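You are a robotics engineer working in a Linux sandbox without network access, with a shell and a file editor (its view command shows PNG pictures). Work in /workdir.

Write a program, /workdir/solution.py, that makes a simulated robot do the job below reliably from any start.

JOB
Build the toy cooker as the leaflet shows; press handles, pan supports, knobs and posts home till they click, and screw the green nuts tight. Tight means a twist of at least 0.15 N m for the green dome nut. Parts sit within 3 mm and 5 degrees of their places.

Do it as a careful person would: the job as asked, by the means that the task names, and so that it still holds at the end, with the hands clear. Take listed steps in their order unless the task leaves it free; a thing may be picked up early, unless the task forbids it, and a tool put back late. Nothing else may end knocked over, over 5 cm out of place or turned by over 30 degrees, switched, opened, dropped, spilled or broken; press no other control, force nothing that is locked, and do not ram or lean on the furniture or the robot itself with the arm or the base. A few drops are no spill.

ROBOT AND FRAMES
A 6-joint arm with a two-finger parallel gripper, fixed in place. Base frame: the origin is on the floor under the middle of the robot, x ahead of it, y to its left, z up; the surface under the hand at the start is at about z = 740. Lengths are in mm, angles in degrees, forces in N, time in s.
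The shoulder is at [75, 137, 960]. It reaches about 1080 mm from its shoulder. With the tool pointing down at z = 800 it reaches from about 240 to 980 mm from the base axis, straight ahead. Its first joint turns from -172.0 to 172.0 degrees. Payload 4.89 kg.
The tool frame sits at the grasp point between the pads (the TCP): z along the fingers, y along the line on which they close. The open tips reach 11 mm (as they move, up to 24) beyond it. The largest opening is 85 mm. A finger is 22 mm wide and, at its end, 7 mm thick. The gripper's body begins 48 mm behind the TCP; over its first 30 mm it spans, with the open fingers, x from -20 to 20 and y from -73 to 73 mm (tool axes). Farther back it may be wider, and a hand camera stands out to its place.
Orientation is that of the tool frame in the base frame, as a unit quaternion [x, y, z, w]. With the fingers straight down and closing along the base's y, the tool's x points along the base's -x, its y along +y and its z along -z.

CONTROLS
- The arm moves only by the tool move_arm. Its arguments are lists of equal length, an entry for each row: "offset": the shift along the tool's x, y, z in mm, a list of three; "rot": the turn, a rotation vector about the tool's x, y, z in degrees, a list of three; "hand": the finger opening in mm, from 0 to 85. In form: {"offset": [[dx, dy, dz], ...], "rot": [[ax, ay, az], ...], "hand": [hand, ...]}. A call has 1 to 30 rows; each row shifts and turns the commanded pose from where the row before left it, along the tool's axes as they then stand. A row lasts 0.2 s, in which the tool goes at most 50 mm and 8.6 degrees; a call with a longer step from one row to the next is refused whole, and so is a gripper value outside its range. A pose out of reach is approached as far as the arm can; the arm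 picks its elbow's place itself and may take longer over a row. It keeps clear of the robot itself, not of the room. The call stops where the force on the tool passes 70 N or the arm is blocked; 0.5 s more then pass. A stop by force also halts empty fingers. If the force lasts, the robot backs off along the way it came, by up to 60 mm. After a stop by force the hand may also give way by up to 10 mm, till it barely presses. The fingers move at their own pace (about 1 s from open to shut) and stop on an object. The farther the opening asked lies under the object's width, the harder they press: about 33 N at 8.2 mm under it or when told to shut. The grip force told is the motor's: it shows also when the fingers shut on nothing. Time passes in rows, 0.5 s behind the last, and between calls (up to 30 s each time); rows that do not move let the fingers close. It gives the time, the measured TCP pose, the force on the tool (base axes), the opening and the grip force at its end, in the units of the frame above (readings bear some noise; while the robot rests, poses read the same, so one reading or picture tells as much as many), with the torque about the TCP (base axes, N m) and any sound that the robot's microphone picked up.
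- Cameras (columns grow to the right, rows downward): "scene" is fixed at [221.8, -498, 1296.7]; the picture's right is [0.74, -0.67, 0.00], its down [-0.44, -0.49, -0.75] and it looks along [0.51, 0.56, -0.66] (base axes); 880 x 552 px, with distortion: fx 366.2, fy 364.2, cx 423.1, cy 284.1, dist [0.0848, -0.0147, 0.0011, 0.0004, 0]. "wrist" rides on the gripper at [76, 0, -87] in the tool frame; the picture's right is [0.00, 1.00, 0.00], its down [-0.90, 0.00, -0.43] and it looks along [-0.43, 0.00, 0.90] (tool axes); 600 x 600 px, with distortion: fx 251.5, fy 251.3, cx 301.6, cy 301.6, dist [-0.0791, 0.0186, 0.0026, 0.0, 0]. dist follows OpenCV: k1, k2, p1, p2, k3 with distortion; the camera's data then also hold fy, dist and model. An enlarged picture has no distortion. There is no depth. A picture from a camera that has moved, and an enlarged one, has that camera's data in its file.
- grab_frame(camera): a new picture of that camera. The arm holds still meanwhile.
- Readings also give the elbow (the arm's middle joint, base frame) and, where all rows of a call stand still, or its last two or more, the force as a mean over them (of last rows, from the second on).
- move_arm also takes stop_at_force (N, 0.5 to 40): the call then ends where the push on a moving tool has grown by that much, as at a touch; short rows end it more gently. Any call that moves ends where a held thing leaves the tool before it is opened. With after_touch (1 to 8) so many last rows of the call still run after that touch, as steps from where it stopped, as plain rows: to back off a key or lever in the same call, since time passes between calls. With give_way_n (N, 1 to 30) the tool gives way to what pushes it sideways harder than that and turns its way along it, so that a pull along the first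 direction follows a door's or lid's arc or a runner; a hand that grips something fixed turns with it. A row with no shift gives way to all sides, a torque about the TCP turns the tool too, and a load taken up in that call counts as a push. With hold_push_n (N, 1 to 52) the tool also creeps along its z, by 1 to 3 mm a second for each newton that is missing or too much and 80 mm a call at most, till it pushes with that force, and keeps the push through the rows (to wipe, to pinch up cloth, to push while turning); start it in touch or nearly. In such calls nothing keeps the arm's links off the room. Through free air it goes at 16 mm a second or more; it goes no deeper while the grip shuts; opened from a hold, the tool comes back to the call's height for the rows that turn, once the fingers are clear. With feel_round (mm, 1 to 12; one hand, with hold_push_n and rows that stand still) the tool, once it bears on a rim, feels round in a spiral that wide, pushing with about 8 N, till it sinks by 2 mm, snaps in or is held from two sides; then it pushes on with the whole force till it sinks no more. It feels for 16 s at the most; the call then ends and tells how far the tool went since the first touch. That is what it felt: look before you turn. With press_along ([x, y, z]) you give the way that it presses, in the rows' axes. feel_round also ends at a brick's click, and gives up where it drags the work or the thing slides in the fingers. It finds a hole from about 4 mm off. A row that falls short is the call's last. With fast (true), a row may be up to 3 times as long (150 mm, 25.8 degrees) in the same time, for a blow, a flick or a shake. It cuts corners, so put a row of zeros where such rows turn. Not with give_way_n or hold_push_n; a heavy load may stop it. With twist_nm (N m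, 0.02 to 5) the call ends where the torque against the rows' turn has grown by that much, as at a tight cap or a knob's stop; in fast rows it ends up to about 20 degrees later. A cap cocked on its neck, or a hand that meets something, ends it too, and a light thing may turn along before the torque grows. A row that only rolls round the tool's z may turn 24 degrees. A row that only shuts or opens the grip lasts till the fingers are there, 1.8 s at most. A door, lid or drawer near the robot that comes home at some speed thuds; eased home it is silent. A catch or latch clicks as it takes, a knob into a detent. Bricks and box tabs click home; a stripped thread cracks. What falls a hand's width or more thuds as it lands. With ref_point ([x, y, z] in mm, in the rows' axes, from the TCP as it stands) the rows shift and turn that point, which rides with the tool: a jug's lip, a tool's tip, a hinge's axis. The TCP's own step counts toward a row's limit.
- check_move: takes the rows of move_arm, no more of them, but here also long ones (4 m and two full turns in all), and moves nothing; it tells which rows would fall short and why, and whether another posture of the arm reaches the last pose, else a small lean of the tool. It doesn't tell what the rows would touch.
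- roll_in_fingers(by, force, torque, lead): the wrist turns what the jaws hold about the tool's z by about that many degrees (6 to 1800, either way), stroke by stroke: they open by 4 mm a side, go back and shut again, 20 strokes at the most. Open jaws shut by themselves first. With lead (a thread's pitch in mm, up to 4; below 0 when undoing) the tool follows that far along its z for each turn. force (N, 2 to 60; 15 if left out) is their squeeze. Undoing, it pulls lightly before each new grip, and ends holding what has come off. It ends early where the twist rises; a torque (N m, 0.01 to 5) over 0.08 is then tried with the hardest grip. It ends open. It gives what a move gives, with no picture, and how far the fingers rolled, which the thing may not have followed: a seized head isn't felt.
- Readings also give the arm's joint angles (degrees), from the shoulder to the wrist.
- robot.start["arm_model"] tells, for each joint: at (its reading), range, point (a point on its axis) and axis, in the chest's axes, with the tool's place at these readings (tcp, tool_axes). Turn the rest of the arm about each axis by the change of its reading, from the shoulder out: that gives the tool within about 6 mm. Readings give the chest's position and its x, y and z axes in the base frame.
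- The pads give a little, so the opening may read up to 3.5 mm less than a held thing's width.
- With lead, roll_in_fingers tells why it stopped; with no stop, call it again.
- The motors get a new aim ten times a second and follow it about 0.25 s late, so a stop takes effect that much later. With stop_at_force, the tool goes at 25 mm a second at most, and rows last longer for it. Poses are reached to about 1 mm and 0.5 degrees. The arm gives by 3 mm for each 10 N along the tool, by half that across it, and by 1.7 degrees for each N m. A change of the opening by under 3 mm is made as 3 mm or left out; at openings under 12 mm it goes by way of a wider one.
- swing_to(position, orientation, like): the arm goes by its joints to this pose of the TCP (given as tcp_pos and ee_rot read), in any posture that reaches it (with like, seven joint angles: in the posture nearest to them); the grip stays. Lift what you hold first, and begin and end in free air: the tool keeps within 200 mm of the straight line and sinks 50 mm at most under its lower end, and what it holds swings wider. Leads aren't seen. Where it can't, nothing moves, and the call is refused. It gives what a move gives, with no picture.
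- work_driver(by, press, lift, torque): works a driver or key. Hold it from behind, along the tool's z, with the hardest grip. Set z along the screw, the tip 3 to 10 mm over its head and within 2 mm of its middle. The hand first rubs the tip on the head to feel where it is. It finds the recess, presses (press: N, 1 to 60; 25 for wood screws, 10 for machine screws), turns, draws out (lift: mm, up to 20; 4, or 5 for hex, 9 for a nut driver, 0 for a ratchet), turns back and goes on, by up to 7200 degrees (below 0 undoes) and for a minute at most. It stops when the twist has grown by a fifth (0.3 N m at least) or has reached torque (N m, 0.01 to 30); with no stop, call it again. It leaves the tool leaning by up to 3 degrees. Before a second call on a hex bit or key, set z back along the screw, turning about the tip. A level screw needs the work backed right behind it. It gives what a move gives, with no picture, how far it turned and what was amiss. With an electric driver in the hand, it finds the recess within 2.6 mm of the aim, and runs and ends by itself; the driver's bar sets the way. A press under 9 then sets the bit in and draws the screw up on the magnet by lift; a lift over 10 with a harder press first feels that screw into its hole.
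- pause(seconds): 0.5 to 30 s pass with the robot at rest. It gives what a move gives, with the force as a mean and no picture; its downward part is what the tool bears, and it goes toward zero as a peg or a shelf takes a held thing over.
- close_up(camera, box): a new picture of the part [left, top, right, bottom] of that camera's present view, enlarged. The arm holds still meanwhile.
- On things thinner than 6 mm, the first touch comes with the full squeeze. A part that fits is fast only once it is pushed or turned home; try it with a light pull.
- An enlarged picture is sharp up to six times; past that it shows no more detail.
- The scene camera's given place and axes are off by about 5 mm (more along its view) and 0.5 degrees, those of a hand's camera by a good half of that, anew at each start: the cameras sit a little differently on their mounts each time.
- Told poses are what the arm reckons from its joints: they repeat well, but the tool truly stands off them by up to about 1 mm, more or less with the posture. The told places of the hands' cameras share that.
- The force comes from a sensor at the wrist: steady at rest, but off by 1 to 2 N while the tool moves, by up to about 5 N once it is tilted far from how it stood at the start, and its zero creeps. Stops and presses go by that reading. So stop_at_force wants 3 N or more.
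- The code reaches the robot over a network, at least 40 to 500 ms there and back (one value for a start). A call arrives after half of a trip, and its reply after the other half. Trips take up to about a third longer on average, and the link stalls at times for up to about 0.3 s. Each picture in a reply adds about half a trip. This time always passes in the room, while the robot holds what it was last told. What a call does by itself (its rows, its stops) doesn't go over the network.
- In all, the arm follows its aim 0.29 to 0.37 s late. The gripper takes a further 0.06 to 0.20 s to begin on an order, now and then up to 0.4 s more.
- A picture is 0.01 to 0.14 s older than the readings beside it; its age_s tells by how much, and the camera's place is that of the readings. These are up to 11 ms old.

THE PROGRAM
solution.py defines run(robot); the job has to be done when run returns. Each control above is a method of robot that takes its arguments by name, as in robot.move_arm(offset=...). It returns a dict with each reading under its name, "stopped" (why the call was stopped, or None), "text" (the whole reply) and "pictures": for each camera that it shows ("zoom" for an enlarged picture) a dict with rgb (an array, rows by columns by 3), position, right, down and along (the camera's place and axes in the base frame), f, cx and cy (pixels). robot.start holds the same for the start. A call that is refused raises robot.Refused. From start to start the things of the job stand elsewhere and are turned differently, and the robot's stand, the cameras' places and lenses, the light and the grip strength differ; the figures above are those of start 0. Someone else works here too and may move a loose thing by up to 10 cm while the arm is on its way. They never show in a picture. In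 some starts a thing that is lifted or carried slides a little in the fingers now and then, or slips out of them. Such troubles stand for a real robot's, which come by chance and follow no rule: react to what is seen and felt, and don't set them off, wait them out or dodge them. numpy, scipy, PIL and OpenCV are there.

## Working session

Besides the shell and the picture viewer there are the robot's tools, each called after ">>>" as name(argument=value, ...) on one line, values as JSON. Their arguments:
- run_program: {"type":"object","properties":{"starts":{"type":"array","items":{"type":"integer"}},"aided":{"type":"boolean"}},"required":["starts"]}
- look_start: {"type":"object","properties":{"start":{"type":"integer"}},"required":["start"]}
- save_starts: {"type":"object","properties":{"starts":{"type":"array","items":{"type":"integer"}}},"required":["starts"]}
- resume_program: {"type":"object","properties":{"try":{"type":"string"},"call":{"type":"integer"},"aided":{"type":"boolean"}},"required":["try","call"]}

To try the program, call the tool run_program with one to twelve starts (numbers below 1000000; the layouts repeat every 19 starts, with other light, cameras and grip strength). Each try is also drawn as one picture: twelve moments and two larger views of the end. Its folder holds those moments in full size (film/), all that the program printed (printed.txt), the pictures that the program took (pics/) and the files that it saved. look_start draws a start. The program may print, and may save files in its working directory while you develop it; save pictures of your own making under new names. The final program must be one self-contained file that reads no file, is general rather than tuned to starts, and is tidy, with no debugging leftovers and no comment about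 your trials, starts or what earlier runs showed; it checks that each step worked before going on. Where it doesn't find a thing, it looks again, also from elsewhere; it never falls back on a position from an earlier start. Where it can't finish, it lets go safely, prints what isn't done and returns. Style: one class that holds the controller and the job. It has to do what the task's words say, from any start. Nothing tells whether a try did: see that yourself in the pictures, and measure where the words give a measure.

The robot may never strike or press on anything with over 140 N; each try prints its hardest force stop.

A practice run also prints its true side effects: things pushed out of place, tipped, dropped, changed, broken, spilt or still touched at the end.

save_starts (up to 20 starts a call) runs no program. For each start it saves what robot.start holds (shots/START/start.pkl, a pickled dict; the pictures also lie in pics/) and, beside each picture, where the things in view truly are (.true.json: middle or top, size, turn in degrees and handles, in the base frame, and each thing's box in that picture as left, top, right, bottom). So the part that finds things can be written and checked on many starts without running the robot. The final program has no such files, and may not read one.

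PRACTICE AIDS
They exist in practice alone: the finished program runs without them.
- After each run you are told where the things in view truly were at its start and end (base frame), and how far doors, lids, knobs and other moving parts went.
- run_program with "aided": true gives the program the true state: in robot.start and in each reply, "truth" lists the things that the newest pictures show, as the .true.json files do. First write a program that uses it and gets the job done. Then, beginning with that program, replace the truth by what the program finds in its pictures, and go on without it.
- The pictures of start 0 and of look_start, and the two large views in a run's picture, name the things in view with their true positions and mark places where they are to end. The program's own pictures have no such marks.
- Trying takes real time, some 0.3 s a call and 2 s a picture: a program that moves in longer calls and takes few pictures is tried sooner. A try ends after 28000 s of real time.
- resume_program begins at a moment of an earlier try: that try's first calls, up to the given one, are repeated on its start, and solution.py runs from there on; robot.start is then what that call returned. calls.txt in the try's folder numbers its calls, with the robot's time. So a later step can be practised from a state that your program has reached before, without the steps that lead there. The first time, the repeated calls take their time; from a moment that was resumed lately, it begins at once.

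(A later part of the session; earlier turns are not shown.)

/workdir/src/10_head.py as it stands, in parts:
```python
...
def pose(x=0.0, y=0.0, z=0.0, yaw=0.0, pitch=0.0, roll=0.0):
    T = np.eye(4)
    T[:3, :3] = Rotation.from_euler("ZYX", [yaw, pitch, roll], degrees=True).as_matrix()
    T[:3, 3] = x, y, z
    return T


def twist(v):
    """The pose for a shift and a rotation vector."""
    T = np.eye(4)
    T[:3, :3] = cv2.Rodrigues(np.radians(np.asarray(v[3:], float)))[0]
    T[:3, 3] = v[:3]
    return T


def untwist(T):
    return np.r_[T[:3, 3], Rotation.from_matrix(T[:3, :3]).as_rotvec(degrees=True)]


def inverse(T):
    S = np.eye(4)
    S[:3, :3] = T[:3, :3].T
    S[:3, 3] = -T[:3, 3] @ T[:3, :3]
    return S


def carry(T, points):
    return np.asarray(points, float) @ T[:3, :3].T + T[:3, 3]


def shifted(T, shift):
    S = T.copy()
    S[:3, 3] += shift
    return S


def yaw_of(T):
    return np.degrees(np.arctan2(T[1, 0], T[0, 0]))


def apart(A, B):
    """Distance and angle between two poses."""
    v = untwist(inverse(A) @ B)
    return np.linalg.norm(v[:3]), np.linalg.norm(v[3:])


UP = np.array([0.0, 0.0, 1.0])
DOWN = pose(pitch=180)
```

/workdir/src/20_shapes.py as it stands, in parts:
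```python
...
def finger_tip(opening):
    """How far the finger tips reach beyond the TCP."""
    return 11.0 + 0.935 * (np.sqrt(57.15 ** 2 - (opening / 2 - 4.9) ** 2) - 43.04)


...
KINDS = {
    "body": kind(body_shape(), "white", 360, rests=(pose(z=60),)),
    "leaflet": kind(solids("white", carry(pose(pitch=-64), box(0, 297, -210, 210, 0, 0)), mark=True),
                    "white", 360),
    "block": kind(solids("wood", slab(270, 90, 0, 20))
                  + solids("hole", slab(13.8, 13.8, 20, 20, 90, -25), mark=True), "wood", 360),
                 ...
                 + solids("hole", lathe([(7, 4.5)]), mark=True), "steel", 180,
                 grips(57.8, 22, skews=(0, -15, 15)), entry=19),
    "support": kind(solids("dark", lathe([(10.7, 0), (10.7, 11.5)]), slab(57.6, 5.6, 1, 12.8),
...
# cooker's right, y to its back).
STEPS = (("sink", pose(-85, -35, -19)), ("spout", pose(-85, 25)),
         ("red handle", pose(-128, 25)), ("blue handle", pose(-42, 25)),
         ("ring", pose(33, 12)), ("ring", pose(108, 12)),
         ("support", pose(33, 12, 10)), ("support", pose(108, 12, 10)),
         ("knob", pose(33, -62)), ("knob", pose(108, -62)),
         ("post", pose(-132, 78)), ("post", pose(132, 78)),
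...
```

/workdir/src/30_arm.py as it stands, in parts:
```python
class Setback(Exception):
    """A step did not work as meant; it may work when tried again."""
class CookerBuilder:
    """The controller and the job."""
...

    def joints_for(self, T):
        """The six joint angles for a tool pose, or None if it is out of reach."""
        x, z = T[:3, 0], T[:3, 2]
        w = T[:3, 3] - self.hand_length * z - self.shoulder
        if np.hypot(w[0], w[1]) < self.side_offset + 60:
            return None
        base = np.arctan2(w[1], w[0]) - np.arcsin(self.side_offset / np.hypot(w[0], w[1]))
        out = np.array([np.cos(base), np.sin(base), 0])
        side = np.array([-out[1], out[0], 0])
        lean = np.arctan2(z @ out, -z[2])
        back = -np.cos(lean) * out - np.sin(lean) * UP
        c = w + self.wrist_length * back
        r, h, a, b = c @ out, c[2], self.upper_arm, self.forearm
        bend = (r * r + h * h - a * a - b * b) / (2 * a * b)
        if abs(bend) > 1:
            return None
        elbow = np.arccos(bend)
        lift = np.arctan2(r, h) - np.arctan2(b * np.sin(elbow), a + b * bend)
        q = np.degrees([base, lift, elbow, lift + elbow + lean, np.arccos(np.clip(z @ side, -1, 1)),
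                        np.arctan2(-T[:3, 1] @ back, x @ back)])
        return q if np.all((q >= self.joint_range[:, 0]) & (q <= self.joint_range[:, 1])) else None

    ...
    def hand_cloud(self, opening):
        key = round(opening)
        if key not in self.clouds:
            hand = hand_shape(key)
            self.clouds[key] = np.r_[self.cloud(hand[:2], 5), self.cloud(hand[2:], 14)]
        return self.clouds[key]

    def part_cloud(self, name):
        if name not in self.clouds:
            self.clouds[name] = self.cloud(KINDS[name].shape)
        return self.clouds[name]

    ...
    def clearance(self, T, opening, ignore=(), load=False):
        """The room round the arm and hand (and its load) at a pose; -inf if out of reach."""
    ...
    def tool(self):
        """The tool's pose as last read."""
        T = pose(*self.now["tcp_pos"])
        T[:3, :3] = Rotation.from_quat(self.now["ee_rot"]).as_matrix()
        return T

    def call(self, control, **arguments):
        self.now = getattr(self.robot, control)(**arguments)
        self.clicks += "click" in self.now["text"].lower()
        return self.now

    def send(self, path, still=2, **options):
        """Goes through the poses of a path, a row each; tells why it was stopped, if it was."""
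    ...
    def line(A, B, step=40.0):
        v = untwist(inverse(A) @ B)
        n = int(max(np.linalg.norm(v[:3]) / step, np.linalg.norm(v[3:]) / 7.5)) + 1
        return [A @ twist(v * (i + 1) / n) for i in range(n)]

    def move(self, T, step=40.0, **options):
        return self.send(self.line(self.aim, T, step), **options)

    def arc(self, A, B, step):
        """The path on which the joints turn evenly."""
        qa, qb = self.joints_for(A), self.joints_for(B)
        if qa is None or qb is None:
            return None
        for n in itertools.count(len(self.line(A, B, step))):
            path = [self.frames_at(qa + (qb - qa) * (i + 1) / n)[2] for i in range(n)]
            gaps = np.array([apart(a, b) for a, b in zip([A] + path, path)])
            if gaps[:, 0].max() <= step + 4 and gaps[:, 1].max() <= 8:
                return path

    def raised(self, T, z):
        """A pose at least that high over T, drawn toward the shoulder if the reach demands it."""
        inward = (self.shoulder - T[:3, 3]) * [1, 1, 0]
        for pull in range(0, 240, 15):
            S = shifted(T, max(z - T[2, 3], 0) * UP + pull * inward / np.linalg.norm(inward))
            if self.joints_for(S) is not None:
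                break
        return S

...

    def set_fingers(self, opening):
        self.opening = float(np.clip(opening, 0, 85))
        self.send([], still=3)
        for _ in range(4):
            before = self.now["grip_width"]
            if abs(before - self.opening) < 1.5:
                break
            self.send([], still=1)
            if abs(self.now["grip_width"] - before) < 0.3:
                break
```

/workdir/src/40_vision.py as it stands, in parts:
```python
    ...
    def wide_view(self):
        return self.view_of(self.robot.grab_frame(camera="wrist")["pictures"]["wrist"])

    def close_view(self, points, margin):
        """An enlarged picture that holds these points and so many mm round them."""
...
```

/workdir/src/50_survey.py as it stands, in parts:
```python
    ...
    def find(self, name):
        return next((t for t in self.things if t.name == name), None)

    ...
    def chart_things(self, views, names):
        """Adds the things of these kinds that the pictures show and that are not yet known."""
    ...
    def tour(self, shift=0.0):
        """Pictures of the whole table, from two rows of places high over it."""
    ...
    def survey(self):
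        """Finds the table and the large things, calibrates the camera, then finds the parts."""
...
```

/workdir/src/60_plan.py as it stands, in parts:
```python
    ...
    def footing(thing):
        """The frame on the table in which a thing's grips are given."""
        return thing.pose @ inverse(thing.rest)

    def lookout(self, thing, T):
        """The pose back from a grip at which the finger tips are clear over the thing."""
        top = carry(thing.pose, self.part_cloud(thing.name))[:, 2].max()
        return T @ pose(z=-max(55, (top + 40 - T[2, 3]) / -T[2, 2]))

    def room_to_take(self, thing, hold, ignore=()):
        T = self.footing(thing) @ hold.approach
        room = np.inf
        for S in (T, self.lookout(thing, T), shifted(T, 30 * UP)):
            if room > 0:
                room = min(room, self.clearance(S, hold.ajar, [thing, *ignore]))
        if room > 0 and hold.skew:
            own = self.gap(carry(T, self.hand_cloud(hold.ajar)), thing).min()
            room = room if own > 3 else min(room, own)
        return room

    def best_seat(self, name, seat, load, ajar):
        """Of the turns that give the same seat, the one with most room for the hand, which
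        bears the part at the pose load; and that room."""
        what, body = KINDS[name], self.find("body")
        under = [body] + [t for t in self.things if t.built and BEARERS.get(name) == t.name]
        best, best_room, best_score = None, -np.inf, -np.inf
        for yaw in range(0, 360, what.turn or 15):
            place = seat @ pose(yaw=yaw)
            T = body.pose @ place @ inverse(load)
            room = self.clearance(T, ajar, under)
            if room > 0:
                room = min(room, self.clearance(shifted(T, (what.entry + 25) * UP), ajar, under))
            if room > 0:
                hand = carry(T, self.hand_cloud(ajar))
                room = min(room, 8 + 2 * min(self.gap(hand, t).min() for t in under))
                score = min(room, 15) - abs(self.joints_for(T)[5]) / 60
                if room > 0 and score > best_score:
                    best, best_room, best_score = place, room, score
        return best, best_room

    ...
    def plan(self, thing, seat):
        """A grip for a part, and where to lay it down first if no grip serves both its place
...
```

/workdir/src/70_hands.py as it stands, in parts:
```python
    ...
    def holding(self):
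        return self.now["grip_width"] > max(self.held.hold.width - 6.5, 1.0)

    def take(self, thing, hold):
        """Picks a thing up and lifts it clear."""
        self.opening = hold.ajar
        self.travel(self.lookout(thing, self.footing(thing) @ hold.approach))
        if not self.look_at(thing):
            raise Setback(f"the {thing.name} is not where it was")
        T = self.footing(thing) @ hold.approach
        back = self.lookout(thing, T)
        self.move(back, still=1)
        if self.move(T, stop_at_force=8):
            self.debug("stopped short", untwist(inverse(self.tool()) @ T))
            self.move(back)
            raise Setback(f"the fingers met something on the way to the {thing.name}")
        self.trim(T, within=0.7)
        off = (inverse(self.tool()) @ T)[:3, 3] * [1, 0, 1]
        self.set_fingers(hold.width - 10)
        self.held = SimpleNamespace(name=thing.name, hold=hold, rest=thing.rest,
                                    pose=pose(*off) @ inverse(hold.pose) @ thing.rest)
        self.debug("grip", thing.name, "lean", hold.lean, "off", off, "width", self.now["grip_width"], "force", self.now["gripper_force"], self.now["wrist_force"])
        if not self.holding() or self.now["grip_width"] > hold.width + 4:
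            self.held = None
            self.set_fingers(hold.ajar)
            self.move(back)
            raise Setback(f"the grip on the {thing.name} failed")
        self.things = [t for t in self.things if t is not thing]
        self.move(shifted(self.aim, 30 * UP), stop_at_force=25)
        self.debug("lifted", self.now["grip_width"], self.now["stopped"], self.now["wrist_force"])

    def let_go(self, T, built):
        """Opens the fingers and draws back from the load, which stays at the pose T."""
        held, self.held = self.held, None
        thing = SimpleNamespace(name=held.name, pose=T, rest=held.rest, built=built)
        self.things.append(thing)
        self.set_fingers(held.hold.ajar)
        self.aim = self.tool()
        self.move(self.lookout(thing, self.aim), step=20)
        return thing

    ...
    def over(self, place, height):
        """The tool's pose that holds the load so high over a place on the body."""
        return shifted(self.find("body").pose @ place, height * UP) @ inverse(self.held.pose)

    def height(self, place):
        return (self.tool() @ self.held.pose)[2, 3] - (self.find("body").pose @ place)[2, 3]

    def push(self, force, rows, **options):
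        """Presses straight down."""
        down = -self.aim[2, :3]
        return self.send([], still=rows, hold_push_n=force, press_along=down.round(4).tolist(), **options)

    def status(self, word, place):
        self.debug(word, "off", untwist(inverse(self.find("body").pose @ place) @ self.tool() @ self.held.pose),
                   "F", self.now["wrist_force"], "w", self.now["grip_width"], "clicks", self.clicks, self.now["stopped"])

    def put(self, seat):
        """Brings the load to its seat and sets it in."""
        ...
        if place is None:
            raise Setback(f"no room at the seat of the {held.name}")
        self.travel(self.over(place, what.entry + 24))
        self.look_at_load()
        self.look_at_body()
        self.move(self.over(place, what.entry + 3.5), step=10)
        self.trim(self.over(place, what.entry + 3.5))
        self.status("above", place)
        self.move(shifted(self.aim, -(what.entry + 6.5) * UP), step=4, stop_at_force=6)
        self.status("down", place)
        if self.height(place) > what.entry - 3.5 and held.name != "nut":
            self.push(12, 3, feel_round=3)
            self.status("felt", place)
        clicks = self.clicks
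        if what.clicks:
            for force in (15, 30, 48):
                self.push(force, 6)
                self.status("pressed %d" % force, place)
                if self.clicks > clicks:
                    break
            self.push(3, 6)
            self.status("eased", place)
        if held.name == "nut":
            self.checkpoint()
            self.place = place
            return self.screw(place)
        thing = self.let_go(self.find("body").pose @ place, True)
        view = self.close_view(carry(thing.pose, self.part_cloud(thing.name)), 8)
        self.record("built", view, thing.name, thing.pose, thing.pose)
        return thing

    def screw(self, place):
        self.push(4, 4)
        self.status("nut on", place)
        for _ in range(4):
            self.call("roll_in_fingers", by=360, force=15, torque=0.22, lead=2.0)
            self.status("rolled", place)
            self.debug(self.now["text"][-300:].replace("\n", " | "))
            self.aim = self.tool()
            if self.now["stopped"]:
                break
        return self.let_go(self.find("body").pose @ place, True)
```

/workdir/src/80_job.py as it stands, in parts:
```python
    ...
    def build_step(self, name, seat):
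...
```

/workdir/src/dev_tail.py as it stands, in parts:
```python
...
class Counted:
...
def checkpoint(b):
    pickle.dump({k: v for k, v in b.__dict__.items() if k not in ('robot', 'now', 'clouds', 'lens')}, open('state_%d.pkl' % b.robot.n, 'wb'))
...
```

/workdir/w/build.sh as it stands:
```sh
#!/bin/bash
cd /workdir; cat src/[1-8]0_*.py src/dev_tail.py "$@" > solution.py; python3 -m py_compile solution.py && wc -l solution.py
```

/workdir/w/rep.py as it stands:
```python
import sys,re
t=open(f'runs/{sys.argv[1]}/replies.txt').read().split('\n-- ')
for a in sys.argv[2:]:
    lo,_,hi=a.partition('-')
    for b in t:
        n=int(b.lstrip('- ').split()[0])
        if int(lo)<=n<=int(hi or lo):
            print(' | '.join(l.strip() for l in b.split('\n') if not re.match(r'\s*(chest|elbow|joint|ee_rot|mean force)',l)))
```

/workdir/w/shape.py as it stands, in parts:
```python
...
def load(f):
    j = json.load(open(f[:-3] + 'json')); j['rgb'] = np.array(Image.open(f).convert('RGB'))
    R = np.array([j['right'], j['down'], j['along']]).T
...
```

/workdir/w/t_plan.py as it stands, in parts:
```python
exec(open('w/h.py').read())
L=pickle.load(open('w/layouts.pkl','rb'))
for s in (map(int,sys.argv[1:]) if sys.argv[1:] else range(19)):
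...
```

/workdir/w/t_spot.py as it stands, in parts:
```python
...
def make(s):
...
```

View /workdir/w/a.png

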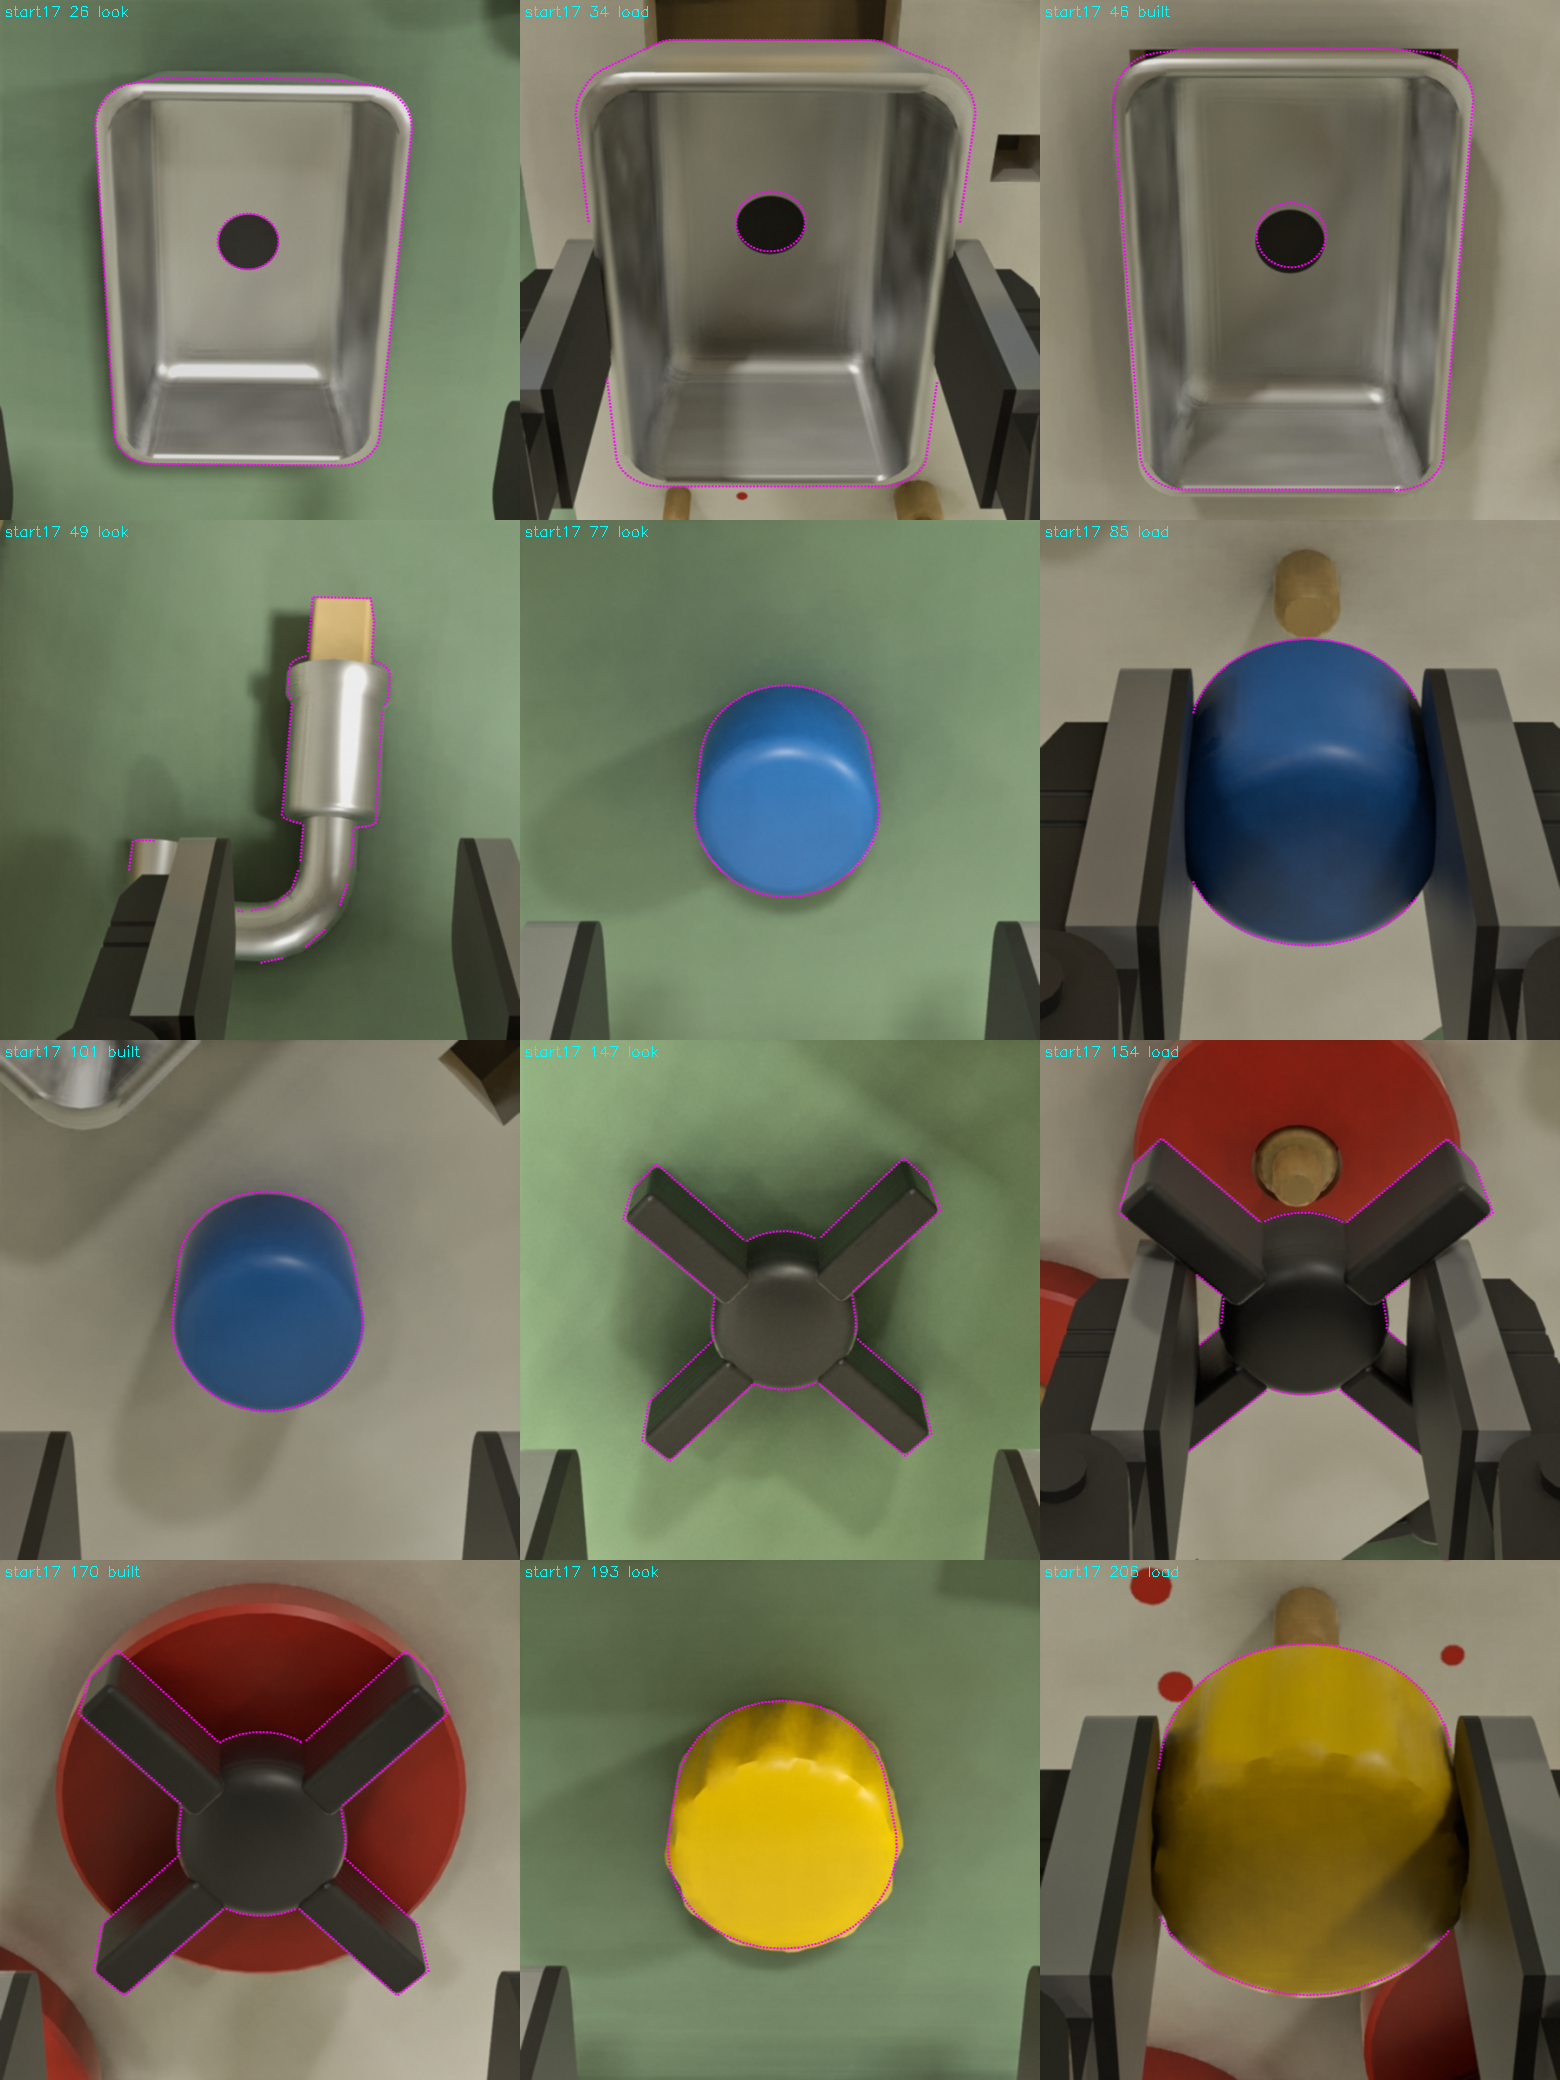

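```bash
cd /workdir
python3 - <<'EOF'
s=open('src/30_arm.py').read()
a=s.index('    def raised('); b=s.index('    def set_fingers')
s=s[:a]+'''    def raised(self, T, z, pull=0.0):
        """T at the height z, drawn toward the shoulder by pull or as the reach demands."""
        inward = (self.shoulder - T[:3, 3]) * [1, 1, 0]
        for more in range(0, 240, 15):
            S = shifted(T, (z - T[2, 3]) * UP + (pull + more) * inward / np.linalg.norm(inward))
            if self.joints_for(S) is not None:
                break
        return S

    def route(self, A, B, step):
        """A path from A to B that passes low over the table and rises over what is in the way."""
        def room(T):
            return self.clearance(T, self.opening, load=True)

        ends = min(room(A), room(B))
        wanted = 24.0 if apart(A, B)[0] > 60 else np.clip(ends - 2, 4, 24)
        points = self.hand_cloud(self.opening)
        if self.held:
            points = np.r_[points, carry(self.held.pose, self.part_cloud(self.held.name))]
        across, best, best_room = [A] + self.arc(A, B, step), None, -np.inf
        for pull in (0, 50, 120):
            heights = []
            for T in across:
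                floor = max(min(A[2, 3], B[2, 3]), self.table_z + 42 - (points @ T[2, :3]).min())
                rooms = {}
                for z in floor + np.arange(0, 320, 12):
                    rooms[z] = room(self.raised(T, z, pull))
                    if rooms[z] >= wanted:
                        break
                heights.append(max(rooms, key=rooms.get))
            heights[0], heights[-1] = max(heights[0], A[2, 3]), max(heights[-1], B[2, 3])
            rows = np.arange(len(across))
            slope = 0.9 * step * np.maximum(abs(rows - rows[:, None]) - 1, 0)
            stops = [self.raised(T, z, pull) for T, z in zip(across, (heights - slope).max(1))]
            path = [T for a, b in zip([A] + stops, stops + [B]) if max(apart(a, b)) > 0.01
                    for T in self.line(a, b, 48)]
            least = min(map(room, path), default=ends)
            if least > best_room:
                best, best_room = path, least
            if least >= min(ends - 3, wanted - 8):
                break
        if best_room < min(ends - 3, 4):
            raise Setback("no free way for the arm")
        return best

    def travel(self, T):
        """Goes to a pose in free air."""
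        if apart(self.aim, self.tool())[0] > 2:
            self.aim = self.tool()
        if self.send(self.route(self.aim, T, 30.0 if self.held else 40.0), still=3):
            raise Setback("the arm was stopped on its way")

    def trim(self, T, within=0.5):
        """Corrects the aim till the tool reads as standing at T."""
        for _ in range(4):
            error = untwist(inverse(self.tool()) @ T)
            sideways = (T[:3, 3] - self.tool()[:3, 3]) * [1, 1, 0.4]
            if np.linalg.norm(sideways) < within and np.linalg.norm(error[3:]) < 0.9 * within:
                break
            self.move(self.aim @ twist(error * (1.0 if np.linalg.norm(error[:3]) > 1.5 else 0.6)))

'''+s[b:]
s=s.replace('''        qa, qb = self.joints_for(A), self.joints_for(B)
        if qa is None or qb is None:
            return None
''','''        qa, qb = self.joints_for(A, slack=12), self.joints_for(B, slack=12)
        if qa is None or qb is None:
            raise Setback("a pose is out of reach")
''')
s=s.replace("def joints_for(self, T):","def joints_for(self, T, slack=0.0):")
s=s.replace("        return q if np.all((q >= self.joint_range[:, 0]) & (q <= self.joint_range[:, 1])) else None","        low, high = self.joint_range.T\n        return q if np.all((q >= low - slack) & (q <= high + slack)) else None")
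s=s.replace('self.clicks += "click" in self.now["text"].lower()','self.clicks += "snap" in self.now["text"]')
open('src/30_arm.py','w').write(s)

s=open('src/70_hands.py').read()
s=s.replace("self.trim(T, within=0.7)","self.trim(T, within=1.2)")
a=s.index("        self.move(shifted(self.aim, -(what.entry + 6.5)"); b=s.index("    def screw(")
s=s[:a]+'''        clicks = self.clicks
        self.move(shifted(self.aim, -(what.entry + 6.5) * UP), step=4, stop_at_force=6)
        self.status("down", place)
        if self.height(place) > what.entry - 3.5 and held.name != "nut":
            self.push(12, 3, feel_round=3)
            self.status("felt", place)
        if held.name == "nut":
            self.place = place
            self.checkpoint()
            return self.screw(place)
        self.push(14 if what.clicks else 8, 5)
        self.status("pressed", place)
        self.push(2, 4)
        self.status("eased", place)
        thing = self.let_go(self.find("body").pose @ place, True)
        view = self.close_view(carry(thing.pose, self.part_cloud(thing.name)), 8)
        self.record("built", view, thing.name, thing.pose, thing.pose)
        if what.clicks and self.clicks == clicks:
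            self.press_home(thing)
        return thing

    def press_home(self, thing):
        """Presses on a part's top with the shut fingers till it clicks."""
        top = carry(thing.pose, self.part_cloud(thing.name))[:, 2].max()
        T = pose(*thing.pose[:2, 3], top + finger_tip(0), yaw=yaw_of(self.aim) + 180) @ DOWN
        self.set_fingers(0)
        self.travel(shifted(T, 14 * UP))
        self.move(shifted(T, -2 * UP), step=3, stop_at_force=6)
        clicks = self.clicks
        for force in (20, 35, 50):
            self.push(force, 5)
            self.debug("top press", force, self.tool()[2, 3] - T[2, 3], self.now["wrist_force"], self.clicks - clicks)
            if self.clicks > clicks:
                break
        self.push(2, 4)
        self.move(shifted(self.aim, 40 * UP))

'''+s[b:]
s=s.replace('''        self.debug("lifted", self.now["grip_width"], self.now["stopped"], self.now["wrist_force"])
''','''        self.debug("lifted", self.now["grip_width"], self.now["stopped"], self.now["wrist_force"])
        if not self.holding():
            raise Setback(f"the {thing.name} slipped out")
''')
s=s.replace('''self.clicks, self.now["stopped"])

    def put''','''self.clicks, (self.now["stopped"] or "")[:50])

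    def put''')
open('src/70_hands.py','w').write(s)
s=open('src/20_shapes.py').read()
s=s.replace('pose(-85, -35, -19)','pose(-85, -35, -18)').replace("skews=(0, -15, 15)), entry=19)","skews=(0, -15, 15)), entry=18)")
open('src/20_shapes.py','w').write(s)
EOF
cat > src/dev_run2.py <<'EOF'
def refind(b, name):
    lost = b.held is not None
    if lost: b.send([], still=3)
    if lost and b.holding(): return False
    b.held = None
    b.things = [t for t in b.things if t.name != name or t.built or (name == 'post' and lost) or name == 'panel']
    p = b.tool()[:3, 3]
    b.debug('TROUBLE', 'lost' if lost else 'moved', name, 'tool at', p, 'in body frame', carry(inverse(b.find('body').pose), p))
    print('trouble:', 'lost' if lost else 'moved', name, p.round().tolist(), 't', b.now['time'])
    b.aim = b.tool(); b.move(b.raised(b.aim, p[2] + 40)); b.opening = 85.0
    views = []
    for yaw in (-50, 50):
        h = b.joints_for(b.raised(shifted(DOWN, p), 960))[0]
        b.travel(b.raised(pose(p[0], p[1], 0, yaw=h + yaw) @ DOWN @ pose(x=-50), 960)); views.append(b.wide_view())
        b.record('trouble', views[-1], name, np.eye(4), np.eye(4))
    if name in ('post', 'panel'): return not lost
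    b.chart_things(views + b.tour(), [name])
    return True
def run(robot):
    b = CookerBuilder(Counted(robot))
    b.survey(); b.checkpoint()
    for i, (name, seat) in enumerate(STEPS):
        b.debug('=====', i, name)
        for k in range(2):
            try:
                b.build_step(name, seat); b.checkpoint(); break
            except Setback as e:
                print(i, name, 'setback:', e); b.debug('SETBACK', e)
                if not refind(b, name): return
    b.travel(pose(540, -30, 1100) @ DOWN); b.wide_view()
EOF
cat > w/t_route.py <<'EOF'
exec(open('w/h.py').read())
L=pickle.load(open('w/layouts.pkl','rb'))
for s in (map(int,sys.argv[1:]) if sys.argv[1:] else range(19)):
    b=make(s); b.__dict__.update(L[s]); out=[]; t0=time.time(); rows=0; worst=99
    for t in b.things:
        if t.name in('post','panel'): t.rest=np.eye(4)
    def go(T,tag):
        global rows,worst
        try:
            p=b.route(b.aim,T,30 if b.held else 40); rows+=len(p); r=min([b.clearance(P,b.opening,load=True) for P in p] or [99]); 
            if r<9: out.append(f'{tag}:{r:.0f}')
        except Setback as e: out.append(f'{tag}:FAIL {e}')
        b.aim=T
    for name,seat in STEPS:
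        t=[t for t in b.things if t.name==name and not t.built][0]
        while True:
            h,lay=b.plan(t,seat); T=b.footing(t)@h.approach; b.opening=h.ajar; go(b.lookout(t,T),name+' fetch')
            b.things=[x for x in b.things if x is not t]; b.held=SimpleNamespace(name=name,hold=h,rest=t.rest,pose=inverse(h.pose)@t.rest); b.opening=max(h.width-10,0); b.aim=shifted(T,30*UP)
            if lay is None:
                pl,_=b.best_seat(name,seat,b.held.pose,h.ajar); go(b.over(pl,KINDS[name].entry+24),name+' bring'); t.pose=b.find('body').pose@pl; t.built=True
            else: go(shifted(lay,25*UP)@inverse(b.held.pose),name+' stage'); t.pose=lay
            b.aim=b.lookout(t,t.pose@inverse(b.held.pose)); b.held=None; b.things.append(t)
            if lay is None: break
    print(s,round(time.time()-t0),'rows',rows,' '.join(out),flush=True)
EOF
python3 w/t_route.py
```

```text
0 8 rows 447 red handle fetch:FAIL a pose is out of reach panel bring:6
1 9 rows 548 panel bring:6
2 9 rows 490 panel bring:6
3 10 rows 492 panel bring:6
4 14 rows 777 panel bring:6
5 10 rows 550 panel bring:6
6 10 rows 574 panel bring:6
7 10 rows 449 panel bring:6
8 10 rows 566 panel bring:6
9 12 rows 522 panel bring:6
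10 12 rows 597 panel bring:6
11 11 rows 508 panel bring:6
12 10 rows 531 panel bring:6
13 10 rows 538 red handle fetch:FAIL a pose is out of reach panel bring:6
14 12 rows 546 panel bring:6
15 12 rows 611 panel bring:6
16 11 rows 556 panel bring:6
17 10 rows 533 panel bring:6
18 11 rows 591 panel bring:6
```

```bash
cd /workdir; python3 - <<'EOF'
s=open('src/60_plan.py').read()
s=s.replace('''            room = self.clearance(T, ajar, under)
            if room > 0:
                room = min(room, self.clearance(shifted(T, (what.entry + 25) * UP), ajar, under))
''','''            room = np.inf
            for S in (T, shifted(T, (what.entry + 25) * UP), T @ pose(z=-40)):
                if room > 0:
                    room = min(room, self.clearance(S, ajar, under))
''')
s=s.replace('''    def room_to_take(''','''    def way_out(self, thing, T):
        """The two poses by which the open hand leaves a thing: back, then up."""
        back = T @ pose(z=-40)
        return back, self.raised(back, self.lookout(thing, T)[2, 3])

    def room_to_take(''')
open('src/60_plan.py','w').write(s)
s=open('src/70_hands.py').read()
s=s.replace('''        self.move(self.lookout(thing, self.aim), step=20)
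''','''        back, up = self.way_out(thing, self.aim)
        self.send(self.line(self.aim, back, 15) + self.line(back, up, 25), still=3)
''')
open('src/70_hands.py','w').write(s)
s=open('w/t_route.py').read()
s=s.replace("b.aim=b.lookout(t,t.pose@inverse(b.held.pose))","b.aim=b.way_out(t,t.pose@inverse(b.held.pose))[1]")
open('w/t_route.py','w').write(s)
EOF
python3 w/t_route.py 0 7 13; python3 w/t_plan.py 0 7 13; w/build.sh src/dev_run2.py
```

```text
0 9 rows 488 panel bring:6
7 10 rows 450 panel bring:6
13 10 rows 559 panel bring:6
0 2 spout:l58 c3 r17;
7 2 spout:STAGE l0 s0 r34 to [775, -400] spout:l-45 c1 r15;
13 2 spout:STAGE l0 s0 r48 to [475, -600] spout:l-45 c1 r18; support:STAGE l-12 s0 r10 to [575, -650] support:l0 c0.0 r43;
1290 solution.py
```

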